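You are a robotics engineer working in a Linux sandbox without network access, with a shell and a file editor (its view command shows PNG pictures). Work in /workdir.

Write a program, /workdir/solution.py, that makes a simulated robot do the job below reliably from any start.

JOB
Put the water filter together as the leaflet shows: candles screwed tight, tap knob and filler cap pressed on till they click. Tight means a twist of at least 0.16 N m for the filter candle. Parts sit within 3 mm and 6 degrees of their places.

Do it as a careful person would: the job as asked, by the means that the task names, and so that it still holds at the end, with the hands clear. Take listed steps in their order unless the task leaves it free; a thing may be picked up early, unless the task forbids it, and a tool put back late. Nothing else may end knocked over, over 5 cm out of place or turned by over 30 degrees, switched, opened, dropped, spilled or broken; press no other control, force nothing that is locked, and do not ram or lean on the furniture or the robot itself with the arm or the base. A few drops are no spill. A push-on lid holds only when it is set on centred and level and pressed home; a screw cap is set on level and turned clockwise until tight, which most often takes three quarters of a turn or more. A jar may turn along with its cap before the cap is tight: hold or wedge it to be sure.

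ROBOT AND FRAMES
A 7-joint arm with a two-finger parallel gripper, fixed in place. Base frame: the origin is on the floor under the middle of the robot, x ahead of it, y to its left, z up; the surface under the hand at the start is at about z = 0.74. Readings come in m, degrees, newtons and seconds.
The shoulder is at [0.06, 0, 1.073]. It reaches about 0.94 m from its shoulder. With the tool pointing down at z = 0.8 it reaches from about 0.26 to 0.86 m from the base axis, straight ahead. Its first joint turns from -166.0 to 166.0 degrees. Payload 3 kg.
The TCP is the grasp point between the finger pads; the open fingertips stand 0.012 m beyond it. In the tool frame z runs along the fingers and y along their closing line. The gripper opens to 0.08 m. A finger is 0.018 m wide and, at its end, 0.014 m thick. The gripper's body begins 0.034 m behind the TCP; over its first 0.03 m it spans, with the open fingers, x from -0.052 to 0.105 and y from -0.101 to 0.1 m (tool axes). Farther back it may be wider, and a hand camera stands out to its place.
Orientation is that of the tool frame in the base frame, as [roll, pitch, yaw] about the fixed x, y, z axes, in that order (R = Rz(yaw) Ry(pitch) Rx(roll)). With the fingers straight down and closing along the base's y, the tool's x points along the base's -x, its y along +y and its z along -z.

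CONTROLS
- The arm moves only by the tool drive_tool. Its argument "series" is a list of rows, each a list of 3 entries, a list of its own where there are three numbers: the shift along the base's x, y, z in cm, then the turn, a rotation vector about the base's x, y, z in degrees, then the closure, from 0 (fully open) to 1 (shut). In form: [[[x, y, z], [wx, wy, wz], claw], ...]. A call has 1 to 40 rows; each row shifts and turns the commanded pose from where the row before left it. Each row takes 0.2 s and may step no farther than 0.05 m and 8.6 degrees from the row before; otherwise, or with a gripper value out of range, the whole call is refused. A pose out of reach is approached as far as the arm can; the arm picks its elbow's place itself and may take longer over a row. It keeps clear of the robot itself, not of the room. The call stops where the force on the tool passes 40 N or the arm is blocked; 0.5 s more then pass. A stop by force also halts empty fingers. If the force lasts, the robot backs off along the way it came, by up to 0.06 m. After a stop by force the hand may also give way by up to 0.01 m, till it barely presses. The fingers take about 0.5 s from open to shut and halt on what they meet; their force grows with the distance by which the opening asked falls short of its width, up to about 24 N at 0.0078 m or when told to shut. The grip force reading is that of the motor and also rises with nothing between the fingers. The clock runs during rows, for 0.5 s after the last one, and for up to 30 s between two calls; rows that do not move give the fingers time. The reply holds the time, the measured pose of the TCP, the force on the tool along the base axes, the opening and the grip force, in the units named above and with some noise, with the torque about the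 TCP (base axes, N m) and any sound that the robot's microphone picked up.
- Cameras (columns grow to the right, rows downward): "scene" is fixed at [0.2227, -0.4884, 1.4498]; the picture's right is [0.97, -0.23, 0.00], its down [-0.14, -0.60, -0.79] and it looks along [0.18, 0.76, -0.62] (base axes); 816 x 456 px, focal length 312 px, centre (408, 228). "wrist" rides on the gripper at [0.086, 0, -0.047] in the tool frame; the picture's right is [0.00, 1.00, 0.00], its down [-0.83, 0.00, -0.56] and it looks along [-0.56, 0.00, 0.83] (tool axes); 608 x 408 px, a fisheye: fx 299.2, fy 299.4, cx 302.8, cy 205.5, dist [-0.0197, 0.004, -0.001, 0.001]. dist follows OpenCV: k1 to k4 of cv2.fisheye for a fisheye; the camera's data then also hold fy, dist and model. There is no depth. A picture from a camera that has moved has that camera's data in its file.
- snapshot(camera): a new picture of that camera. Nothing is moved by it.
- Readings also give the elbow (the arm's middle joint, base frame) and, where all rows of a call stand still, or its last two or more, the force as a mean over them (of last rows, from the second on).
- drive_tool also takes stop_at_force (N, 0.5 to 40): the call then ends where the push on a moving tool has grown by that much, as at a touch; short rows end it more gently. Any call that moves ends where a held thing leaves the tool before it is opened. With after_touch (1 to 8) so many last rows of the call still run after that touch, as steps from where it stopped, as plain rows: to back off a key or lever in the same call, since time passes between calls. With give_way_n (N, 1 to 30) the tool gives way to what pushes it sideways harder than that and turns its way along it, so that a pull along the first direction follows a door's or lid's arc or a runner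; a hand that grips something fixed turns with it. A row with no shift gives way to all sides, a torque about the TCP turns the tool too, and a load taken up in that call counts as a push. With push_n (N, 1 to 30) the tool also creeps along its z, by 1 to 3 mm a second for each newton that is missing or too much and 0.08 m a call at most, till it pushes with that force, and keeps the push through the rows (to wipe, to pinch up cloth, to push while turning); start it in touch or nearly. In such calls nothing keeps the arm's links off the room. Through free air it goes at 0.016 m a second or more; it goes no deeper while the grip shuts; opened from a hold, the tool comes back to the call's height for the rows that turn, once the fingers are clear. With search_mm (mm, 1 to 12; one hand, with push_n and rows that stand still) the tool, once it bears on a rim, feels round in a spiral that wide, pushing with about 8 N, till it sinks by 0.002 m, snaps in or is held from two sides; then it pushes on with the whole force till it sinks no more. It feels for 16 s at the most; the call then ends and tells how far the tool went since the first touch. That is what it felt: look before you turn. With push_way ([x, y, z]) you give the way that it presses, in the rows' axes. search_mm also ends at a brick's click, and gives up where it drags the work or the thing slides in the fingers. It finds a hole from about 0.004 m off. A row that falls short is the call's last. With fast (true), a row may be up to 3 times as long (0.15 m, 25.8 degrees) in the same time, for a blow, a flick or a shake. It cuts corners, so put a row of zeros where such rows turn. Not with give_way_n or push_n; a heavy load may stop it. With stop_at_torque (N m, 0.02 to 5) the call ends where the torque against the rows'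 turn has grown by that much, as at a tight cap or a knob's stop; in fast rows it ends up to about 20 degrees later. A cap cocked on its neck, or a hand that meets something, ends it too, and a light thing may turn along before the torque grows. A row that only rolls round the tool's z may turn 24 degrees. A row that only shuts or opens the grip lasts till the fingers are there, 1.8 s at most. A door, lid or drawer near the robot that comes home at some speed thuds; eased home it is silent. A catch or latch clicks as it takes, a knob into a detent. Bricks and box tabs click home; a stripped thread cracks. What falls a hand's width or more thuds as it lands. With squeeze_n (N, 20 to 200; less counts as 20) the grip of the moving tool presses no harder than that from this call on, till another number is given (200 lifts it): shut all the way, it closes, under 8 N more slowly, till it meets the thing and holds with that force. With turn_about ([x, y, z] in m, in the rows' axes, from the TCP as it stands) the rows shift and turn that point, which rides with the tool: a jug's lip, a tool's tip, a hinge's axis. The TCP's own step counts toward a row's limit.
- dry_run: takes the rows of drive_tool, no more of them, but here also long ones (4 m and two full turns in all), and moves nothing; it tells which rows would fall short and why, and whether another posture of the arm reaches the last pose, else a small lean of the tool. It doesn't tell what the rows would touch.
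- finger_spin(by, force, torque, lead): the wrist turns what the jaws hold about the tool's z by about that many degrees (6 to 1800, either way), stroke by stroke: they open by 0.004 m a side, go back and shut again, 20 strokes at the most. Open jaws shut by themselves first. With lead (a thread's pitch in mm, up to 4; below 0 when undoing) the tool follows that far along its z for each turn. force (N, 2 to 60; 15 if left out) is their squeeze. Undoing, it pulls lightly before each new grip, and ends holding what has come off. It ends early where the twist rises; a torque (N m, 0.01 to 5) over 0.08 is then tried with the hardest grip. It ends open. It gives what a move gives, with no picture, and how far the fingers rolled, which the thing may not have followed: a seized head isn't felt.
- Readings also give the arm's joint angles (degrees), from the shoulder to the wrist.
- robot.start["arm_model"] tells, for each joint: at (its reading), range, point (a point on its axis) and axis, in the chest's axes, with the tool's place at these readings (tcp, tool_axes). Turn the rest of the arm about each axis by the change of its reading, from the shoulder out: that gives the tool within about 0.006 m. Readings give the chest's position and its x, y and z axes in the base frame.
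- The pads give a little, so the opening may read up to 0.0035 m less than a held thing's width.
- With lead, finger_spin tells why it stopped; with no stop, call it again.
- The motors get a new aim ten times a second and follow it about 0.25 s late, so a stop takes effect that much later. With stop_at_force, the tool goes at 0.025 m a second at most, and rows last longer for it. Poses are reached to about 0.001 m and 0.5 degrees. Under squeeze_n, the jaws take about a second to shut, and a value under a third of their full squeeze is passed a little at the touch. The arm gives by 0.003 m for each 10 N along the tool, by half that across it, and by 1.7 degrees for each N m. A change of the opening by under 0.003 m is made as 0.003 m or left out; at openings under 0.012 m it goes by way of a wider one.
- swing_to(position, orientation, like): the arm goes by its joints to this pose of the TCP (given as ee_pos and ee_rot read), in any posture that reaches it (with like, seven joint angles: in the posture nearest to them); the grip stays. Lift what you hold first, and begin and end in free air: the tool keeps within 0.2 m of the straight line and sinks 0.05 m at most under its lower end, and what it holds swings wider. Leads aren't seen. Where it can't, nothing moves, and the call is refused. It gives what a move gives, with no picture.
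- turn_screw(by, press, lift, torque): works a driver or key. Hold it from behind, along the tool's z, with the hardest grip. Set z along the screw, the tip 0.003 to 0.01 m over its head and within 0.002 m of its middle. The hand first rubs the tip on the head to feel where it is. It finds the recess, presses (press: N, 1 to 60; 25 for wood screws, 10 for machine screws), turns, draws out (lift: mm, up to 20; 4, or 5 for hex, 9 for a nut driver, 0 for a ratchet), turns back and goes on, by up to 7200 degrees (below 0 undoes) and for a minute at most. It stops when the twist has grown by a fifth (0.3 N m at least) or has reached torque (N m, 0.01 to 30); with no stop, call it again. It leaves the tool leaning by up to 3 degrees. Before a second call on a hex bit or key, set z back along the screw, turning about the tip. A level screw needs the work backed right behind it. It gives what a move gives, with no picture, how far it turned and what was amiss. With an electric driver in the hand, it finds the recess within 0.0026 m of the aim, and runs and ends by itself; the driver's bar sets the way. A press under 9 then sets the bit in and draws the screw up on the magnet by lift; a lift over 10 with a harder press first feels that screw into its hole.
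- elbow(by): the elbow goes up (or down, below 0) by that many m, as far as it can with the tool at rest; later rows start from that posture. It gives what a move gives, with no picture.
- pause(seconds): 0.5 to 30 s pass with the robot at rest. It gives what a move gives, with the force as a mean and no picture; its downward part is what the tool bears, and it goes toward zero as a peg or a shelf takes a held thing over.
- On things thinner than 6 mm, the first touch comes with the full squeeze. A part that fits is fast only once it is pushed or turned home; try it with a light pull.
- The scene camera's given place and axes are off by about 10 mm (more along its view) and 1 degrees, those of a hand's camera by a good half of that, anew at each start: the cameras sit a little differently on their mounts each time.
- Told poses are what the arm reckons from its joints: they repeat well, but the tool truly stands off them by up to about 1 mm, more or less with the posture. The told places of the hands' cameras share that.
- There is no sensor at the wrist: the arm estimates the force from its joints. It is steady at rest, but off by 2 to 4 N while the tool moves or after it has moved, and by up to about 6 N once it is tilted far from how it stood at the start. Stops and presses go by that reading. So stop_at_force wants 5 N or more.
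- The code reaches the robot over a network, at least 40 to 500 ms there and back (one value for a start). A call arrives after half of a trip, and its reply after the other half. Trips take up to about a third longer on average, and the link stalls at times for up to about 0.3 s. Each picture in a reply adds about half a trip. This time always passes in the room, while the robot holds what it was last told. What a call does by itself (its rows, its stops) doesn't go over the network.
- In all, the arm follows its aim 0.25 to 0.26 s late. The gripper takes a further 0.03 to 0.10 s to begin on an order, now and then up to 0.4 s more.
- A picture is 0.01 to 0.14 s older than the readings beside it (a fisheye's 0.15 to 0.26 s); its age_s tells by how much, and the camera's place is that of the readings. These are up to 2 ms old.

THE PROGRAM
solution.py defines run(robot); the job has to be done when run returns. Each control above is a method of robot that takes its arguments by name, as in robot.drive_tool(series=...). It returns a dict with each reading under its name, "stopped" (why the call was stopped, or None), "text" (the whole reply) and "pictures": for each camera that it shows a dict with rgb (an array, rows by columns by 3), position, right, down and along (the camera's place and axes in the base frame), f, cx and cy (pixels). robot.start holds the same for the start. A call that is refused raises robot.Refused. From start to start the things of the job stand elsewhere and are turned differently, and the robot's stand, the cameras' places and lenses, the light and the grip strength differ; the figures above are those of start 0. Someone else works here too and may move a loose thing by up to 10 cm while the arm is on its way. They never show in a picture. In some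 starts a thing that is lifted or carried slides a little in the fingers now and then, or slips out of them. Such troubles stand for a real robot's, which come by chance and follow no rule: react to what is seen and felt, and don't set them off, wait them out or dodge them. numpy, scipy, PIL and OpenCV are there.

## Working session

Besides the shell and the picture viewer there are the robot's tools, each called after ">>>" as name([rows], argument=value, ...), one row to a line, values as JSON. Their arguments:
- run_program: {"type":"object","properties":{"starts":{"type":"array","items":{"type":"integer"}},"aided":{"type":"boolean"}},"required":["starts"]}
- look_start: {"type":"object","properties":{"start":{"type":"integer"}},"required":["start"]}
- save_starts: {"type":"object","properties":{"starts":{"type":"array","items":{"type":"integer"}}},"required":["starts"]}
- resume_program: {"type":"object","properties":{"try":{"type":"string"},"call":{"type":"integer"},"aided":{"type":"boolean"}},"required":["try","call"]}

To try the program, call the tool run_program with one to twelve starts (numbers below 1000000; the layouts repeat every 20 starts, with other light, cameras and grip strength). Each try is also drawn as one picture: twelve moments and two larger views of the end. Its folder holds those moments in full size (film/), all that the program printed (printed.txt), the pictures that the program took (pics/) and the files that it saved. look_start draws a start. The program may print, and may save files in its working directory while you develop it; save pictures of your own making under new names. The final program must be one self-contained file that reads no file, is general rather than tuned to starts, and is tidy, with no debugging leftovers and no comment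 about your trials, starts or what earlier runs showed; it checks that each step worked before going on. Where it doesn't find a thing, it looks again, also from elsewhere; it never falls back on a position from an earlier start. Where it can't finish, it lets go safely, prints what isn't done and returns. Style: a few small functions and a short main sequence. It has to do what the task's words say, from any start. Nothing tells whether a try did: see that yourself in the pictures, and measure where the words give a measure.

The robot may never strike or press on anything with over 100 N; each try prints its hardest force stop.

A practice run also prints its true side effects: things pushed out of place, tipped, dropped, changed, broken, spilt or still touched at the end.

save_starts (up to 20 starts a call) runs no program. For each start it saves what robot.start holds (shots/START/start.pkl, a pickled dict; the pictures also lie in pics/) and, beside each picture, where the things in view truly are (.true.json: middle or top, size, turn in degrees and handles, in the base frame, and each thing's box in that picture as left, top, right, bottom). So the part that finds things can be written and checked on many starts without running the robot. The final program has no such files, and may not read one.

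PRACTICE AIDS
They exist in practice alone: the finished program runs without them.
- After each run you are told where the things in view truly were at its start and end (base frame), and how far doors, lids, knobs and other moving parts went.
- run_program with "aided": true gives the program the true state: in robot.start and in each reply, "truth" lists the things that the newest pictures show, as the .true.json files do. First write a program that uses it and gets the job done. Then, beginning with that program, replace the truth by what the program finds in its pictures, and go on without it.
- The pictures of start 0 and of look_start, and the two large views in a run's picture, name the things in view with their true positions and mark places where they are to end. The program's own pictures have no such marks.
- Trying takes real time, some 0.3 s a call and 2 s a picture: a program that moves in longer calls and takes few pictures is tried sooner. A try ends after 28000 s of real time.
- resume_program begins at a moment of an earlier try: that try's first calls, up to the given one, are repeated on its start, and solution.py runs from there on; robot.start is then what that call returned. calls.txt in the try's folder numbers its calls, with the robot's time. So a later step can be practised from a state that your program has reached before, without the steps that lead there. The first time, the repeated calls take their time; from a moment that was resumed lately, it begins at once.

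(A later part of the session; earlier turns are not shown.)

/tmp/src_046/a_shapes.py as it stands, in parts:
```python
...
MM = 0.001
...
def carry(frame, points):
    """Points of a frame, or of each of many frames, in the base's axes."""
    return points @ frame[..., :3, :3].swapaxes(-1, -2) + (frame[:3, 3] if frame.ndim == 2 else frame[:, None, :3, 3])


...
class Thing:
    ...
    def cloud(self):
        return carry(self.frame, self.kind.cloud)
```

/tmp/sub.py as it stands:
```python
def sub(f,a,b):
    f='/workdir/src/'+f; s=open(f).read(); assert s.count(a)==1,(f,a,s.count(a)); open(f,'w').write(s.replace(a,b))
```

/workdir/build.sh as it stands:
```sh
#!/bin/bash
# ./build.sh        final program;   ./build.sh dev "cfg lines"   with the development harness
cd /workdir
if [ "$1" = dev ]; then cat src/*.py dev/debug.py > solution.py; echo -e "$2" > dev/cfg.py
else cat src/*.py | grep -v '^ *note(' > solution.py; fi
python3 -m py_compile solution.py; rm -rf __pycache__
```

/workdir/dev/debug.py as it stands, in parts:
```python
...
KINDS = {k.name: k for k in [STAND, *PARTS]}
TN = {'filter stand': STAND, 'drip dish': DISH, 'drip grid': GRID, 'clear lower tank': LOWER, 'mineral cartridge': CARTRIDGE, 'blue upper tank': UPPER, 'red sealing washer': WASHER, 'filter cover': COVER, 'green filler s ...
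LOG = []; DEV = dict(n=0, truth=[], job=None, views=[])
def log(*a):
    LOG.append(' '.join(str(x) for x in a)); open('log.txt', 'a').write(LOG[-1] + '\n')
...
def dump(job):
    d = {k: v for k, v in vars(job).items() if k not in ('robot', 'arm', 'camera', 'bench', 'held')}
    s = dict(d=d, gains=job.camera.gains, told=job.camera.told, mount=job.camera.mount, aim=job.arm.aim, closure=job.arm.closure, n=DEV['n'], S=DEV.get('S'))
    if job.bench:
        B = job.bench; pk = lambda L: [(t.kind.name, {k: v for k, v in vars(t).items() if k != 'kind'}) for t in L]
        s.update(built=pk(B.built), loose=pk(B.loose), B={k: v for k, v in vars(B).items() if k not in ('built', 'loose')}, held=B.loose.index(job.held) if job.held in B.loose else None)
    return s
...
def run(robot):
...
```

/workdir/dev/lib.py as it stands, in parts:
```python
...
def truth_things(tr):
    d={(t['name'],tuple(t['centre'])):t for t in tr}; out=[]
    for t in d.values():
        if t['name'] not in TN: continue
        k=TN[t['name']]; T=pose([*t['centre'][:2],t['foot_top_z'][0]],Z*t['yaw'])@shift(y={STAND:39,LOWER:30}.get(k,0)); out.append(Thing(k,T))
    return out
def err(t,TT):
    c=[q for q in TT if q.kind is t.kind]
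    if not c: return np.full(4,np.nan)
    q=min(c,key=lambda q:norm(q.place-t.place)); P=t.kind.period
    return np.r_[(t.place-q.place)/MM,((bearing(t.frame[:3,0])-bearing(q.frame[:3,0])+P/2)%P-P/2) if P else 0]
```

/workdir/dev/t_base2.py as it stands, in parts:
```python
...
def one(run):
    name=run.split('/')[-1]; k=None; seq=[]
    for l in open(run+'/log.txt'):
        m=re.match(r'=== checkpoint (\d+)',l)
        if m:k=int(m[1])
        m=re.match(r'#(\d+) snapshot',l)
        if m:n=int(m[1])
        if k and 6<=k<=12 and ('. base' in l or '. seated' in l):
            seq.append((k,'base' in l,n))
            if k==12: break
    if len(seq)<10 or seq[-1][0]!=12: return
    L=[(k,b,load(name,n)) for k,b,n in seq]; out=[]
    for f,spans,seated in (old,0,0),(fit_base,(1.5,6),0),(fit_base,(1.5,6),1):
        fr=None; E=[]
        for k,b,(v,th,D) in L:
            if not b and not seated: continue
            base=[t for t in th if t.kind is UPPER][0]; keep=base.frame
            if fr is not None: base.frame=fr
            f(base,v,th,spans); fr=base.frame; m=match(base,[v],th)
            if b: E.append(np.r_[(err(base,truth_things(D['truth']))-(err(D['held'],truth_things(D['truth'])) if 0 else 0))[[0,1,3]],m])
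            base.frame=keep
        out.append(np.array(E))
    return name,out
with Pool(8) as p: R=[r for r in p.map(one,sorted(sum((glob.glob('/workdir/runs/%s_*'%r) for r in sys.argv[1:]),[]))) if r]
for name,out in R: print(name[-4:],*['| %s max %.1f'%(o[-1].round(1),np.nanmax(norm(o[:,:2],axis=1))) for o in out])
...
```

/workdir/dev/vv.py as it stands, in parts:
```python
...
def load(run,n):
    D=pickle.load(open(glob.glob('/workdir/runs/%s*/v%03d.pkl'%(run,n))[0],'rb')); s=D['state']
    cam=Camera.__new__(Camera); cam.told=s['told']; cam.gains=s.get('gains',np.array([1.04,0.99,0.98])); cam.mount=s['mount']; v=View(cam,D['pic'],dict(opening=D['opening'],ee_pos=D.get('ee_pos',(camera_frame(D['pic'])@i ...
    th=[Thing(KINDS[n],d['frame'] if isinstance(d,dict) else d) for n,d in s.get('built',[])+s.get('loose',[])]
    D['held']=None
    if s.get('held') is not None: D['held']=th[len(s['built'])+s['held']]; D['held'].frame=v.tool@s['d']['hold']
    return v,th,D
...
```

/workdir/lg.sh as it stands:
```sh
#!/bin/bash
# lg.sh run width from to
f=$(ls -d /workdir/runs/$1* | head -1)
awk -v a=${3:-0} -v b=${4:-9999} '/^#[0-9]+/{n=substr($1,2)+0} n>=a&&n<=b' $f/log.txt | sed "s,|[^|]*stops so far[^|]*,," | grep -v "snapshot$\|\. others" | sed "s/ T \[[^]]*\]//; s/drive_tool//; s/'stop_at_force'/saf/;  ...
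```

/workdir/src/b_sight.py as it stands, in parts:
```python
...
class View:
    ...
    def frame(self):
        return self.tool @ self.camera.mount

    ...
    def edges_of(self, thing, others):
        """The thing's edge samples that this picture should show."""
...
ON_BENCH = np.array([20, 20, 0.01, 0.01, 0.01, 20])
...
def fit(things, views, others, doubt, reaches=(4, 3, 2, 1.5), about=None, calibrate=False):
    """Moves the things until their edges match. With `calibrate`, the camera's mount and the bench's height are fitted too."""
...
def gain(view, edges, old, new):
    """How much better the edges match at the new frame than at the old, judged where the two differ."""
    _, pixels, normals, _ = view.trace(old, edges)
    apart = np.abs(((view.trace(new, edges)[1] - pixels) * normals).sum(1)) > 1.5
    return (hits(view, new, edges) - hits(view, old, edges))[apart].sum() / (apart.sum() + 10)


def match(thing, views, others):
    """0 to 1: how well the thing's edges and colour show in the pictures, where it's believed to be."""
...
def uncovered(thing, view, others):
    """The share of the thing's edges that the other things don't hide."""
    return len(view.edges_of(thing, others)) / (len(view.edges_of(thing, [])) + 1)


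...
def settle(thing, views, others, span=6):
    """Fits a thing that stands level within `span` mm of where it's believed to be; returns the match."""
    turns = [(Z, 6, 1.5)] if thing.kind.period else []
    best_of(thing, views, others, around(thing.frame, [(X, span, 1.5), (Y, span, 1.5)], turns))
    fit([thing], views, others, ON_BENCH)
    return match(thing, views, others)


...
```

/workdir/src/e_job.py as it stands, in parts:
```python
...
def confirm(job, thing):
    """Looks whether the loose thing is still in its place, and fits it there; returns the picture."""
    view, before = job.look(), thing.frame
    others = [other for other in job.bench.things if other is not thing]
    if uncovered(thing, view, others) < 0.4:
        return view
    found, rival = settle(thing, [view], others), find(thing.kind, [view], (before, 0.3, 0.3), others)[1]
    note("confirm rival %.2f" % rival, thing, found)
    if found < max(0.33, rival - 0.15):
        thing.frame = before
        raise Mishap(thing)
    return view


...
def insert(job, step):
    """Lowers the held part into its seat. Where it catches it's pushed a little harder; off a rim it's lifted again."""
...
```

```bash
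cd /workdir/dev; cat vv.py | head -60; cat > t_near.py <<'EOF'
from vv import *
import re, collections
from multiprocessing import Pool
def refit(thing, view, things, doubt, least):
    edges = view.edges_of(thing, things)
    fit([thing], [view], things, doubt)
    for span in (1.5, 6) if len(edges) > 40 else []:
        firm = thing.frame
        if settle(thing, [view], things, span) < 0.35 or gain(view, edges, firm, thing.frame) < least:
            thing.frame = firm
    return match(thing, [view], things)
def one(run):
    name=run.split('/')[-1]; out=[]
    for l in open(run+'/log.txt'):
        m=re.match(r'#(\d+) snapshot',l)
        if m:n=int(m[1])
        m=re.match(r'\s+\. confirm rival \S+ (\w+) m(\S+) S \[(.*?)\].* H \[(.*?)\] err \[(.*?)\]',l)
        if m:
            v,th,D=load(name,n); S=np.array(m[3].split(),float); H=np.array(m[4].split(),float)
            site=D['state']['d']['site']
            c=[t for t in th if t.kind.name.split()[-1]==m[1]]
            t=min(c,key=lambda t:norm(carry(inv(site),t.place)/MM-S)); keep=t.frame; T=truth_things(D['truth']); others=[o for o in th if o is not t]
            near=H[2]<{'cover':70,'candle':95,'cartridge':95,'tank':100}.get(m[1],55)
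            row=[np.r_[err(t,T)[[0,1,3]],0]]
            for f in (lambda:settle(t,[v],others),lambda:refit(t,v,others,ON_BENCH,0.15),lambda:refit(t,v,others,ON_BENCH,0.05)):
                t.frame=keep; mm=f(); row.append(np.r_[err(t,T)[[0,1,3]],mm])
            out.append((t.kind.name,near,name,n,np.array(row)))
    return out
with Pool(2) as p: R=sum(p.map(one,sorted(sum((glob.glob('/workdir/runs/%s_*'%r) for r in sys.argv[1:]),[]))),[])
pickle.dump(R,open('/tmp/near.pkl','wb'))
G=collections.defaultdict(list)
for k,near,name,n,row in R:
    if np.hypot(*row[0,:2])<15: G[k,near].append((row,name,n))
for k,v in sorted(G.items()):
    A=np.array([x[0] for x in v]); e=np.hypot(A[...,0],A[...,1])
    print(k,len(v),'med',np.median(e,0).round(2),'max',e.max(0).round(1),'n>2.5',(e>2.5).sum(0),'m',A[...,3].mean(0)[1:].round(3))
EOF
time python3 t_near.py 045 046 048 2>&1 | tail -30
```

```text
# vv.py run n1 n2 ... : shows the dev snapshots, with the believed edges if suffixed by 'e'; 'z' zooms on the fingers
from lib import *
KINDS={k.name:k for k in [STAND,*PARTS]}
def load(run,n):
    D=pickle.load(open(glob.glob('/workdir/runs/%s*/v%03d.pkl'%(run,n))[0],'rb')); s=D['state']
    cam=Camera.__new__(Camera); cam.told=s['told']; cam.gains=s.get('gains',np.array([1.04,0.99,0.98])); cam.mount=s['mount']; v=View(cam,D['pic'],dict(opening=D['opening'],ee_pos=D.get('ee_pos',(camera_frame(D['pic'])@inv(cam.told))[:3,3])))
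    th=[Thing(KINDS[n],d['frame'] if isinstance(d,dict) else d) for n,d in s.get('built',[])+s.get('loose',[])]
    D['held']=None
    if s.get('held') is not None: D['held']=th[len(s['built'])+s['held']]; D['held'].frame=v.tool@s['d']['hold']
    return v,th,D
if __name__=='__main__':
    ims=[]
    for a in sys.argv[2:]:
        v,th,D=load(sys.argv[1],int(a.rstrip('ez'))); k=2.0 if 'z' in a else 1.15
        im=draw(v,th if 'e' in a else [],k=k)
        if 'z' in a: im=im[:469,150:849]
        ims.append(im)
    mosaic(ims,2,'/workdir/pics/m.png')
('cover', np.False_) 55 med [0.88 0.83 0.83 0.83] max [3.3 2.1 2.1 2.1] n>2.5 [2 0 0 0] m [0.881 0.882 0.882]
('cover', np.True_) 52 med [0.89 0.89 0.92 0.92] max [8.  8.2 8.3 8.3] n>2.5 [4 2 4 4] m [0.724 0.726 0.726]
('drip dish', np.False_) 36 med [0.69 0.72 0.71 0.71] max [1.7 2.  1.9 1.9] n>2.5 [0 0 0 0] m [0.799 0.804 0.804]
('drip dish', np.True_) 43 med [0.77 1.22 1.15 1.22] max [2.6 3.6 2.7 2.7] n>2.5 [1 2 1 2] m [0.635 0.637 0.637]
('drip grid', np.False_) 39 med [0.6  0.65 0.65 0.65] max [2.6 2.1 2.1 2.1] n>2.5 [1 0 0 0] m [0.865 0.865 0.865]
('drip grid', np.True_) 39 med [0.65 0.95 0.95 0.95] max [2.5 2.8 2.8 2.8] n>2.5 [0 1 1 1] m [0.724 0.72  0.724]
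('filler cap', np.False_) 35 med [0.66 0.84 0.84 0.84] max [1.7 1.6 1.6 1.6] n>2.5 [0 0 0 0] m [0.88 0.88 0.88]
('filler cap', np.True_) 30 med [0.73 0.76 0.76 0.76] max [1.6 1.7 1.7 1.7] n>2.5 [0 0 0 0] m [0.773 0.774 0.774]
('filler sieve', np.False_) 33 med [0.66 0.65 0.65 0.65] max [1.6 1.4 1.4 1.4] n>2.5 [0 0 0 0] m [0.896 0.896 0.896]
('filler sieve', np.True_) 29 med [0.65 0.74 0.74 0.74] max [1.4 1.6 1.6 1.6] n>2.5 [0 0 0 0] m [0.883 0.883 0.883]
('filter candle', np.False_) 166 med [0.74 0.73 0.73 0.73] max [2.6 2.5 2.5 2.5] n>2.5 [1 1 1 1] m [0.753 0.752 0.752]
('filter candle', np.True_) 129 med [0.69 0.78 0.78 0.78] max [2.5 2.6 2.6 2.6] n>2.5 [1 1 1 1] m [0.692 0.692 0.692]
('lower tank', np.False_) 44 med [0.57 0.67 0.69 0.69] max [3.9 4.1 4.1 4.1] n>2.5 [1 1 1 1] m [0.787 0.785 0.785]
('lower tank', np.True_) 44 med [0.67 0.65 0.71 0.71] max [4.1 4.  4.  4. ] n>2.5 [1 1 1 1] m [0.665 0.667 0.667]
('mineral cartridge', np.False_) 39 med [0.54 0.61 0.61 0.61] max [2.4 1.9 1.9 1.9] n>2.5 [0 0 0 0] m [0.731 0.732 0.732]
('mineral cartridge', np.True_) 38 med [0.61 0.75 0.75 0.75] max [1.9 1.8 1.8 1.8] n>2.5 [0 0 0 0] m [0.755 0.755 0.755]
('sealing washer', np.False_) 112 med [0.62 0.73 0.73 0.73] max [2.4 2.3 2.3 2.3] n>2.5 [0 0 0 0] m [0.949 0.949 0.949]
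('sealing washer', np.True_) 100 med [0.73 0.84 0.84 0.84] max [2.3 2.9 2.5 2.5] n>2.5 [0 1 0 0] m [0.829 0.829 0.829]
('tap knob', np.False_) 35 med [0.96 0.79 0.79 0.79] max [1.8 2.2 2.2 2.2] n>2.5 [0 0 0 0] m [0.68 0.68 0.68]
('tap knob', np.True_) 34 med [0.78 0.97 0.97 1.01] max [2.2 2.2 2.2 2.2] n>2.5 [0 0 0 0] m [0.501 0.498 0.507]
('upper tank', np.False_) 42 med [0.8 0.7 0.7 0.7] max [2.8 2.1 2.1 2.1] n>2.5 [1 0 0 0] m [0.836 0.835 0.835]
('upper tank', np.True_) 44 med [0.75 0.74 0.74 0.74] max [8.  8.  7.6 7.6] n>2.5 [2 3 3 3] m [0.735 0.735 0.735]
real	2m15.339s
user	3m53.470s
sys	0m1.377s
```

```bash
cd /workdir/dev; python3 - <<'EOF'
import pickle,numpy as np
np.set_printoptions(suppress=True,linewidth=200)
for k,near,name,n,row in pickle.load(open('/tmp/near.pkl','rb')):
    e=np.hypot(row[:,0],row[:,1])
    if e.max()>2.8 and e[0]<15: print(k,near,name,n,*row.round(1).tolist())
EOF
cd ..; ./lg.sh 048_start2001 200 176 190
```

```text
drip dish True 045_start1012 25 [-0.6, -0.3, 0.5, 0.0] [-2.3, 2.7, 0.1, 0.6] [-0.8, 0.7, 0.7, 0.6] [-0.4, 1.2, -0.1, 0.7]
cover True 045_start1019 70 [5.2, 1.0, -0.5, 0.0] [-0.3, -0.0, -0.2, 0.7] [7.2, 2.0, -0.3, 0.7] [7.2, 2.0, -0.3, 0.7]
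cover True 045_start1019 72 [5.2, 1.1, -0.4, 0.0] [0.2, 0.6, -0.2, 0.7] [7.9, 2.6, -0.3, 0.7] [7.9, 2.6, -0.3, 0.7]
cover True 045_start1019 104 [4.4, 6.7, -0.5, 0.0] [6.1, 5.5, -0.4, 0.7] [4.4, 6.9, -0.4, 0.7] [4.4, 6.9, -0.4, 0.7]
cover True 045_start1019 106 [5.8, 3.0, -0.4, 0.0] [3.7, 5.5, -0.1, 0.7] [6.7, 3.1, -0.1, 0.7] [6.7, 3.1, -0.1, 0.7]
drip dish True 046_start1021 30 [0.8, 0.7, 0.1, 0.0] [-0.8, 2.8, 1.0, 0.6] [0.2, 1.3, 0.1, 0.6] [0.2, 1.3, 0.1, 0.6]
upper tank False 046_start1022 126 [-2.1, 1.8, 0.1, 0.0] [-1.7, 1.2, 0.0, 0.8] [-1.7, 1.2, 0.0, 0.8] [-1.7, 1.2, 0.0, 0.8]
sealing washer True 046_start1022 145 [-0.9, 1.6, 0.0, 0.0] [0.3, 2.9, 0.0, 0.2] [-0.5, 1.6, 0.0, 0.2] [-0.5, 1.6, 0.0, 0.2]
upper tank True 048_start2001 184 [-0.5, 1.4, 0.2, 0.0] [-3.0, 7.4, 0.2, 0.6] [-2.8, 7.1, 0.2, 0.6] [-2.8, 7.1, 0.2, 0.6]
upper tank True 048_start2001 186 [-3.0, 7.4, 0.2, 0.0] [-2.3, 6.0, 0.2, 0.7] [-2.4, 6.1, 0.2, 0.7] [-2.4, 6.1, 0.2, 0.7]
upper tank True 048_start2001 188 [-2.3, 6.0, 0.2, 0.0] [-2.7, 7.0, 0.2, 0.5] [-2.6, 6.7, 0.2, 0.5] [-2.6, 6.7, 0.2, 0.5]
cover False 048_start2005 422 [3.2, 0.7, -0.7, 0.0] [0.7, -0.7, 0.1, 0.9] [0.7, -0.7, 0.1, 0.9] [0.7, -0.7, 0.1, 0.9]
lower tank False 048_start2007 94 [3.9, 0.6, 0.2, 0.0] [4.0, 0.6, 0.2, 0.8] [4.0, 0.6, 0.2, 0.8] [4.0, 0.6, 0.2, 0.8]
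lower tank True 048_start2007 96 [4.0, 0.6, 0.2, 0.0] [3.9, 0.9, 0.5, 0.6] [3.9, 0.9, 0.5, 0.6] [3.9, 0.9, 0.5, 0.6]
#177 {} t385 p [0.3314, 0.7461, 0.9302] F [-2.1, -0.4, -0.1] o79.9 
#179 {} t389 p [0.3388, 0.745, 0.9304] F [-1.4, 0.9, 0.2] o79.9 
 . found upper tank tank m0.76 S [-297.2 90.9 0.] up [0. -0.] yaw -21.8 H [49.8 -94.5 190.1] err [-0.2 0.6 -0.] tilt 0
#181 {} t398 p [0.3296, 0.8244, 0.8807] F [-0.9, 0.6, -1.1] o31.1 
 . confirm rival 0.77 tank m0.76 S [-297.9 91.3 0.] up [0. -0.] yaw -21.9 H [36.3 15.5 142.7] err [-0.5 1.4 -0.] tilt 0
#183 {saf: 6} t403 p [0.3276, 0.8257, 0.806] F [-2.7, 0.4, 1.6] o31.1 
 . confirm rival 0.45 tank m0.62 S [-303.9 93.7 0.] up [0. -0.] yaw -21.9 H [12.4 -15.7 79.2] err [-3. 7.4 -0.] tilt 0
#185 {saf: 6} t406 p [0.3258, 0.8326, 0.805] F [-0.4, 1.0, -0.3] o31.1 
 . confirm rival 0.35 tank m0.70 S [-302.5 93.2 0.] up [0. -0.] yaw -21.8 H [20.1 -16.1 75.4] err [-2.3 6. -0.] tilt 0
#187 {saf: 6} t408 p [0.3265, 0.8304, 0.8064] F [-1.6, 0.1, 0.3] o31.1 
 . confirm rival 0.41 tank m0.50 S [-303.5 93.7 0.] up [0. -0.] yaw -21.9 H [16.9 -15.3 77.9] err [-2.7 7. -0.] tilt 0
#189 {} t411 p [0.3263, 0.8299, 0.8054] F [0.5, 1.2, -0.1] o3.0 
#190 {} t413 p [0.3258, 0.8298, 0.8357] F [-1.7, 1.6, -2.8] o3.0 
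```

```bash
cd /workdir/dev; python3 vv.py 048_start2001 182e 184e 186e 184
```

```text
(no output)
```

View /workdir/pics/m.png

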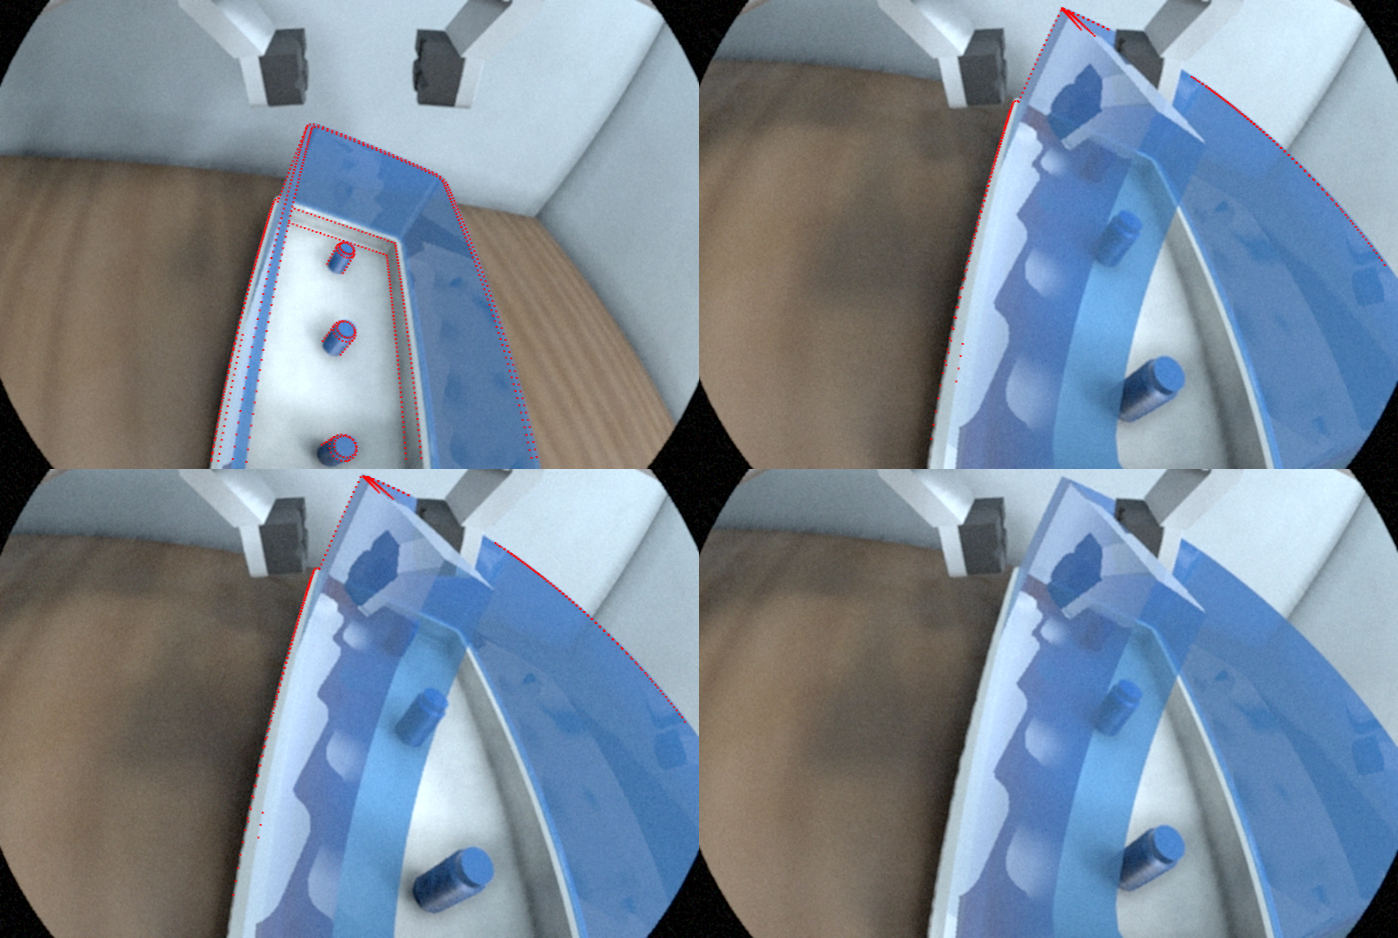

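```bash
cd /workdir/dev; sed -i 's/lambda:refit(t,v,others,ON_BENCH,0.15),lambda:refit(t,v,others,ON_BENCH,0.05)/lambda:refit(t,v,others,STEADY,0.15),lambda:refit(t,v,others,STEADY*3,0.15)/' t_near.py; time python3 t_near.py 045 046 048 2>&1 | tail -30;  python3 - <<'EOF'
import pickle,numpy as np
np.set_printoptions(suppress=True,linewidth=200)
for k,near,name,n,row in pickle.load(open('/tmp/near.pkl','rb')):
    e=np.hypot(row[:,0],row[:,1])
    if e.max()>2.8 and e[0]<15: print(k,near,name,n,*row.round(1).tolist())
EOF
```

```text
('cover', np.False_) 55 med [0.88 0.83 0.73 0.75] max [3.3 2.1 2.1 2.1] n>2.5 [2 0 0 0] m [0.881 0.875 0.883]
('cover', np.True_) 52 med [0.89 0.89 0.85 0.88] max [8.  8.2 8.3 8.3] n>2.5 [4 2 4 4] m [0.724 0.719 0.728]
('drip dish', np.False_) 36 med [0.69 0.72 0.69 0.7 ] max [1.7 2.  1.8 1.9] n>2.5 [0 0 0 0] m [0.799 0.801 0.805]
('drip dish', np.True_) 43 med [0.77 1.22 0.96 1.06] max [2.6 3.6 2.1 2.7] n>2.5 [1 2 0 2] m [0.635 0.626 0.637]
('drip grid', np.False_) 39 med [0.6  0.65 0.63 0.66] max [2.6 2.1 2.1 2.1] n>2.5 [1 0 0 0] m [0.865 0.865 0.865]
('drip grid', np.True_) 39 med [0.65 0.95 0.76 0.92] max [2.5 2.8 2.1 2.7] n>2.5 [0 1 0 1] m [0.724 0.714 0.728]
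('filler cap', np.False_) 35 med [0.66 0.84 0.69 0.81] max [1.7 1.6 1.6 1.6] n>2.5 [0 0 0 0] m [0.88  0.863 0.879]
('filler cap', np.True_) 30 med [0.73 0.76 0.69 0.72] max [1.6 1.7 1.7 1.7] n>2.5 [0 0 0 0] m [0.773 0.762 0.773]
('filler sieve', np.False_) 33 med [0.66 0.65 0.66 0.65] max [1.6 1.4 1.4 1.4] n>2.5 [0 0 0 0] m [0.896 0.893 0.896]
('filler sieve', np.True_) 29 med [0.65 0.74 0.71 0.73] max [1.4 1.6 1.5 1.5] n>2.5 [0 0 0 0] m [0.883 0.881 0.883]
('filter candle', np.False_) 166 med [0.74 0.73 0.68 0.72] max [2.6 2.5 2.5 2.5] n>2.5 [1 1 0 1] m [0.753 0.737 0.752]
('filter candle', np.True_) 129 med [0.69 0.78 0.73 0.77] max [2.5 2.6 2.5 2.6] n>2.5 [1 1 2 1] m [0.692 0.68  0.691]
('lower tank', np.False_) 44 med [0.57 0.67 0.66 0.69] max [3.9 4.1 4.1 4.1] n>2.5 [1 1 1 1] m [0.787 0.782 0.786]
('lower tank', np.True_) 44 med [0.67 0.65 0.64 0.7 ] max [4.1 4.  4.  4. ] n>2.5 [1 1 1 1] m [0.665 0.668 0.669]
('mineral cartridge', np.False_) 39 med [0.54 0.61 0.5  0.59] max [2.4 1.9 1.9 1.9] n>2.5 [0 0 0 0] m [0.731 0.705 0.73 ]
('mineral cartridge', np.True_) 38 med [0.61 0.75 0.67 0.74] max [1.9 1.8 1.8 1.8] n>2.5 [0 0 0 0] m [0.755 0.738 0.756]
('sealing washer', np.False_) 112 med [0.62 0.73 0.65 0.73] max [2.4 2.3 2.2 2.3] n>2.5 [0 0 0 0] m [0.949 0.935 0.948]
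('sealing washer', np.True_) 100 med [0.73 0.84 0.78 0.81] max [2.3 2.9 2.4 2.5] n>2.5 [0 1 0 0] m [0.829 0.824 0.834]
('tap knob', np.False_) 35 med [0.96 0.79 0.97 0.8 ] max [1.8 2.2 1.7 1.8] n>2.5 [0 0 0 0] m [0.68  0.641 0.673]
('tap knob', np.True_) 34 med [0.78 0.97 0.74 0.89] max [2.2 2.2 2.2 2.1] n>2.5 [0 0 0 0] m [0.501 0.469 0.496]
('upper tank', np.False_) 42 med [0.8 0.7 0.7 0.7] max [2.8 2.1 2.3 2.1] n>2.5 [1 0 0 0] m [0.836 0.832 0.836]
('upper tank', np.True_) 44 med [0.75 0.74 0.72 0.74] max [8.  8.  8.  7.9] n>2.5 [2 3 3 3] m [0.735 0.736 0.737]
drip dish True 045_start1012 25 [-0.6, -0.3, 0.5, 0.0] [-2.3, 2.7, 0.1, 0.6] [-0.3, 1.3, -0.1, 0.7] [-0.8, 0.6, 0.5, 0.6]
cover True 045_start1019 70 [5.2, 1.0, -0.5, 0.0] [-0.3, -0.0, -0.2, 0.7] [7.2, 2.0, -0.3, 0.7] [6.9, 2.1, -0.3, 0.7]
cover True 045_start1019 72 [5.2, 1.1, -0.4, 0.0] [0.2, 0.6, -0.2, 0.7] [7.9, 2.6, -0.3, 0.7] [7.9, 2.6, -0.3, 0.7]
cover True 045_start1019 104 [4.4, 6.7, -0.5, 0.0] [6.1, 5.5, -0.4, 0.7] [4.5, 6.8, -0.4, 0.7] [4.4, 6.8, -0.4, 0.7]
cover True 045_start1019 106 [5.8, 3.0, -0.4, 0.0] [3.7, 5.5, -0.1, 0.7] [3.7, 5.5, -0.1, 0.7] [6.6, 3.1, -0.1, 0.7]
drip dish True 046_start1021 30 [0.8, 0.7, 0.1, 0.0] [-0.8, 2.8, 1.0, 0.6] [0.6, 0.9, 0.1, 0.5] [0.3, 1.3, 0.1, 0.6]
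upper tank False 046_start1022 126 [-2.1, 1.8, 0.1, 0.0] [-1.7, 1.2, 0.0, 0.8] [-1.9, 1.3, 0.0, 0.8] [-1.7, 1.2, 0.0, 0.8]
sealing washer True 046_start1022 145 [-0.9, 1.6, 0.0, 0.0] [0.3, 2.9, 0.0, 0.2] [-0.8, 1.6, 0.0, 0.2] [-0.6, 1.6, 0.0, 0.2]
upper tank True 048_start2001 184 [-0.5, 1.4, 0.2, 0.0] [-3.0, 7.4, 0.2, 0.6] [-2.9, 7.2, 0.2, 0.6] [-2.9, 7.1, 0.2, 0.6]
upper tank True 048_start2001 186 [-3.0, 7.4, 0.2, 0.0] [-2.3, 6.0, 0.2, 0.7] [-3.0, 7.4, 0.2, 0.7] [-2.9, 7.4, 0.2, 0.7]
upper tank True 048_start2001 188 [-2.3, 6.0, 0.2, 0.0] [-2.7, 7.0, 0.2, 0.5] [-2.3, 6.0, 0.2, 0.5] [-2.3, 6.1, 0.2, 0.5]
cover False 048_start2005 422 [3.2, 0.7, -0.7, 0.0] [0.7, -0.7, 0.1, 0.9] [0.7, -0.7, 0.1, 0.9] [0.8, -0.7, -0.1, 0.9]
lower tank False 048_start2007 94 [3.9, 0.6, 0.2, 0.0] [4.0, 0.6, 0.2, 0.8] [4.0, 0.6, 0.2, 0.8] [4.0, 0.6, 0.2, 0.8]
lower tank True 048_start2007 96 [4.0, 0.6, 0.2, 0.0] [3.9, 0.9, 0.5, 0.6] [3.9, 0.8, 0.3, 0.7] [3.9, 0.9, 0.4, 0.6]
real	2m5.719s
user	3m43.842s
sys	0m1.248s
```

```bash
cd /workdir/dev; cat > /tmp/t_close.py <<'EOF'
import sys; sys.path.insert(0,'/workdir/dev')
from vv import *
R=pickle.load(open('/tmp/near.pkl','rb')); out=[]
for k,near,name,n,row in R:
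    if near and k in('upper tank','lower tank','cover') and np.hypot(*row[0,:2])<15:
        v,th,D=load(name,n); t=[t for t in th if t.kind.name==k][0]
        d=norm(t.cloud()-v.frame[:3,3],axis=1).min()/MM
        out.append((k,round(d),len(v.edges_of(t,th)),round(float(np.hypot(*(row[1,:2]-row[0,:2]))),1),name[-4:],n))
for k in 'upper tank','lower tank','cover':
    L=sorted(o[1:] for o in out if o[0]==k); print(k,[o[:3] for o in L])
EOF
python3 /tmp/t_close.py
```

```text
upper tank [(9, 327, 1.5), (10, 343, 1.1), (10, 343, 6.5), (15, 453, 0.3), (16, 447, 0.3), (17, 501, 0.2), (19, 399, 0.3), (20, 350, 0.1), (20, 479, 0.2), (22, 487, 0.1), (22, 507, 0.2), (23, 490, 0.2), (23, 551, 0.3), (24, 515, 0.3), (25, 506, 0.1), (26, 486, 0.5), (26, 550, 0.3), (27, 354, 0.1), (27, 511, 0.2), (27, 512, 0.2), (27, 514, 0.5), (28, 382, 0.1), (28, 383, 0.2), (28, 457, 0.2), (28, 466, 0.2), (30, 393, 0.4), (30, 512, 0.1), (32, 366, 0.4), (32, 548, 0.3), (33, 487, 0.2), (33, 532, 0.1), (33, 544, 0.2), (33, 546, 0.3), (34, 460, 0.3), (34, 470, 0.3), (34, 513, 0.2), (36, 604, 0.3), (37, 542, 0.3), (39, 578, 0.1), (41, 560, 0.3), (42, 542, 0.3), (45, 560, 0.1), (46, 602, 0.2), (47, 581, 0.5)]
lower tank [(17, 392, 0.0), (21, 504, 0.3), (22, 454, 0.2), (23, 455, 0.5), (23, 456, 0.2), (24, 492, 0.2), (24, 576, 0.3), (25, 443, 0.8), (25, 452, 0.3), (25, 479, 0.1), (25, 484, 0.2), (25, 542, 0.3), (25, 593, 0.8), (25, 603, 0.4), (26, 472, 0.1), (26, 581, 0.3), (26, 603, 0.6), (26, 607, 0.1), (27, 512, 0.3), (27, 648, 0.0), (27, 671, 0.2), (29, 523, 0.2), (29, 692, 0.2), (30, 536, 0.4), (30, 559, 0.3), (30, 654, 0.2), (30, 686, 0.4), (31, 501, 0.1), (31, 536, 0.2), (31, 555, 0.2), (31, 609, 0.2), (31, 619, 0.2), (32, 549, 0.3), (33, 614, 0.2), (33, 648, 0.4), (35, 664, 0.4), (36, 609, 0.2),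 (37, 585, 0.3), (39, 757, 0.1), (40, 527, 0.2), (43, 564, 0.2), (43, 747, 0.4), (44, 799, 0.3), (44, 812, 0.4)]
cover [(27, 213, 0.3), (29, 173, 0.3), (35, 171, 0.3), (38, 271, 0.5), (40, 302, 0.5), (41, 299, 0.3), (42, 303, 0.3), (43, 331, 0.5), (44, 236, 0.4), (46, 314, 0.2), (47, 319, 0.5), (49, 257, 0.1), (50, 275, 0.2), (51, 208, 0.2), (51, 240, 1.3), (52, 226, 0.7), (53, 224, 0.4), (53, 332, 0.9), (53, 338, 0.6), (54, 341, 0.3), (54, 342, 0.3), (55, 240, 5.1), (55, 241, 2.1), (55, 241, 5.6), (55, 243, 1.5), (55, 244, 2.0), (55, 359, 0.1), (56, 254, 0.9), (56, 257, 0.1), (56, 344, 0.2), (56, 368, 0.4), (57, 259, 3.2), (58, 382, 0.3), (59, 401, 0.3), (61, 358, 0.4), (61, 382, 0.1), (62, 295, 2.0), (62, 372, 0.1), (63, 393, 0.4), (65, 401, 0.5), (66, 378, 0.2), (67, 362, 0.3), (68, 390, 0.2), (68, 392, 0.1), (69, 398, 0.4), (69, 418, 0.1), (70, 388, 0.2), (70, 463, 1.4), (71, 401, 0.4), (71, 432, 0.2), (75, 459, 1.4), (77, 461, 0.3)]
```

```bash
cd /workdir; ./lg.sh 045_start1019 190 62 112 | grep -v '^#[0-9]* {}' | head -50; cd dev; python3 vv.py 045_start1019 68e 70e 104e 106e
```

```text
 . seated [-0.3 -1. 0.9] 0.1 grid m0.80 S [0.1 -96.3 11.4] up [0. 0.1] yaw -1.4 H [3.3 0.7 76.] err [0.1 -0.3 -0.7] tilt 0
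=== checkpoint 2 call 63 cpu 21
 . confirm rival 0.89 cover m0.88 S [188.9 140.8 0.] up [0. -0.] yaw 5.4 H [60.2 2.5 112.4] err [0.2 0.7 -1.6] tilt 0
#66 {saf: 6} t147 p [0.7441, 0.5346, 0.7861] F [-0.7, -1.5, 3.3] o77.8 
#67 {saf: 6} t149 p [0.7423, 0.5346, 0.7863] F [0.2, -0.7, -1.9] o77.4  8: FORCE
 . confirm rival 0.63 cover m0.71 S [192.2 147.4 0.] up [0. -0.] yaw 5.6 H [13.6 -1.8 48.1] err [7.2 2. -1.6] tilt 0
#69 {saf: 6} t151 p [0.7462, 0.5352, 0.7863] F [0.0, -1.3, 1.1] o77.4  4: FORCE
 . confirm rival 0.68 cover m0.74 S [192.9 149.6 0.] up [0. -0.] yaw 5.7 H [14.8 -0.6 47.3] err [7.2 2.1 -1.6] tilt 0
#71 {saf: 6} t154 p [0.7481, 0.5365, 0.7864] F [1.4, -1.3, 1.5] o77.4  4: FORCE
 . confirm rival 0.73 cover m0.73 S [193.7 152.6 0.] up [0. 0.] yaw 5.6 H [14.1 -0.8 47.9] err [8. 2.7 -1.6] tilt 0
 . MISHAP cover m0.00 S [193.7 152.6 0.] up [0. 0.] yaw 5.6 H [14.1 -0.8 47.9] err [8. 2.7 -1.6] tilt 0
 . found cover cover m0.86 S [189.9 144.1 -0.] up [0. -0.] yaw 5.9 H [23.2 -80.6 191.5] err [-0.7 -0.7 -1.6] tilt 0
 . confirm rival 0.87 cover m0.87 S [189.4 144.8 -0.] up [0. -0.] yaw 5.7 H [60.6 1.7 111.7] err [-0.6 0.1 -1.6] tilt 0
#82 {saf: 6} t189 p [0.7477, 0.5354, 0.7863] F [0.7, -0.6, 2.1] o77.4 
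#83 {saf: 6} t192 p [0.747, 0.5362, 0.7861] F [-0.1, -1.5, 4.7] o77.4 
#84 {saf: 6} t194 p [0.7471, 0.5369, 0.7863] F [0.7, -0.1, -0.6] o77.4  9: FORCE
 . confirm rival 0.43 cover m0.62 S [189.2 146.9 0.] up [0. 0.] yaw 5.7 H [19.2 0. 44.6] err [-0.3 0.8 -1.6] tilt 0
 . joint cover m0.47 S [189.2 146.8 0.] up [0. 0.] yaw 5.7 H [19.3 0. 44.5] err [-0.4 0.7 -1.6] tilt 0
#86 {saf: 6} t197 p [0.7479, 0.5377, 0.7862] F [-0.2, -0.1, 2.4] o77.4 
#87 {saf: 6} t199 p [0.7482, 0.5381, 0.7863] F [0.4, 0.4, -1.3] o77.4 | 10: FORCE
 . confirm rival 0.44 cover m0.65 S [189.3 148.8 0.] up [0. 0.] yaw 5.6 H [18.9 -0.2 44.8] err [0.1 0. -1.6] tilt 0
#89 {saf: 6} t202 p [0.7498, 0.5392, 0.7863] F [0.1, -0.2, 2.0] o77.4 
#90 {saf: 6} t204 p [0.7498, 0.5391, 0.7863] F [-1.1, -0.9, -0.6] o77.4  9: FORCE
 . confirm rival 0.49 cover m0.65 S [189.5 150.2 0.] up [0. 0.] yaw 5.6 H [19.1 0.1 44.6] err [0.3 0.9 -1.6] tilt 0
 . MISHAP cover m0.00 S [189.5 150.2 0.] up [0. 0.] yaw 5.6 H [19.1 0.1 44.6] err [0.3 0.9 -1.6] tilt 0
 . found cover cover m0.86 S [190. 149.1 -0.] up [-0. -0.] yaw 5.7 H [30.2 -84.9 190.8] err [-0.1 -0.2 -1.6] tilt 0
 . confirm rival 0.88 cover m0.88 S [189.5 149.7 -0.] up [0. 0.] yaw 5.5 H [61.7 1.9 111.3] err [-0. 0.6 -1.6] tilt 0
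#101 {saf: 6} t241 p [0.7496, 0.5387, 0.7865] F [-0.6, -0.2, -0.3] o77.4 | 22: FORCE
 . confirm rival 0.51 cover m0.61 S [188.4 158.6 -0.] up [-0. 0.] yaw 5.6 H [12.1 2.1 49.3] err [4.4 6.7 -1.6] tilt 0
#103 {saf: 6} t243 p [0.7515, 0.5409, 0.7864] F [-1.1, 0.1, -1.5] o77.4  3: FORCE
 . confirm rival 0.48 cover m0.63 S [192.6 159.1 -0.] up [-0. 0.] yaw 5.6 H [13.8 -2.5 48.1] err [7.8 4. -1.6] tilt 0
#105 {saf: 6} t245 p [0.7577, 0.5423, 0.786] F [-1.4, -0.3, -0.7] o77.4  5: FORCE
 . confirm rival 0.39 cover m0.66 S [193.2 159.8 -0.] up [-0. 0.] yaw 6.0 H [17.7 -0.2 45.2] err [6.7 3.1 -1.6] tilt 0
 . MISHAP cover m0.00 S [193.2 159.8 -0.] up [-0. 0.] yaw 6.0 H [17.7 -0.2 45.2] err [6.7 3.1 -1.6] tilt 0
```

View /workdir/pics/m.png

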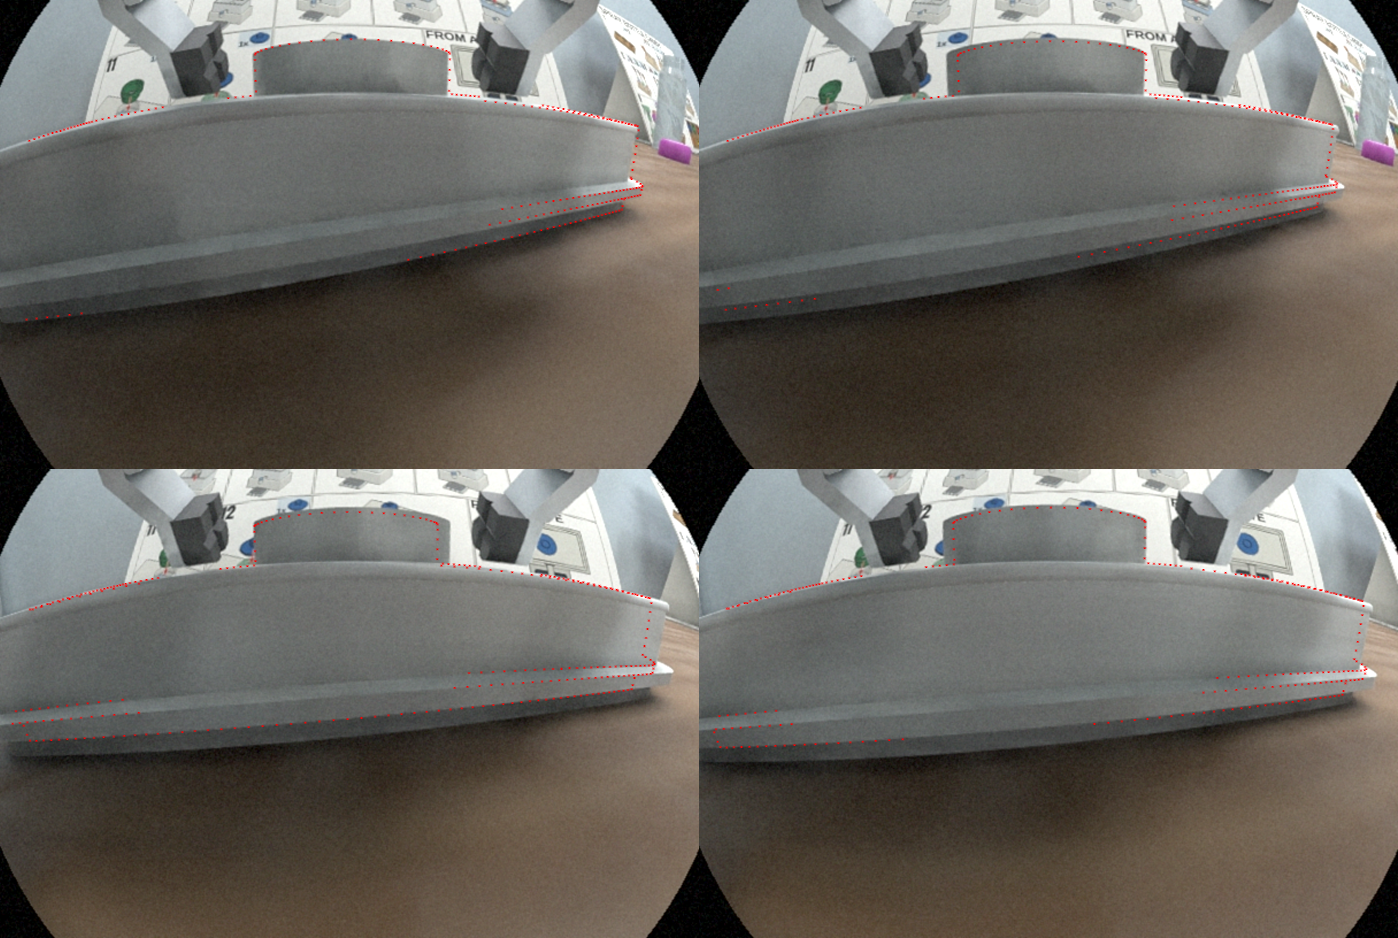

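```bash
cd /workdir; grep -n "reach a little past" /tmp/src_042/d_plan.py /tmp/src_046/d_plan.py src/d_plan.py | cut -c1-80
python3 - <<'EOF'
exec(open('/tmp/sub.py').read())
sub('e_job.py','''    if uncovered(thing, view, others) < 0.4:
        return view
''','''    if uncovered(thing, view, others) < 0.4 or norm(thing.cloud() - view.frame[:3, 3], axis=1).min() < 0.013:
        return view
''')
sub('e_job.py','''"""Looks whether the loose thing is still in its place, and fits it there; returns the picture."""''','''"""Looks whether the loose thing is still in its place, unless it's hidden or right at the lens; returns the picture."""''')
EOF
./build.sh dev ""
```

```text
/tmp/src_046/d_plan.py:22:    """Grips on an upright round part. Leaning fingers
src/d_plan.py:22:    """Grips on an upright round part. Leaning fingers reach a 
```

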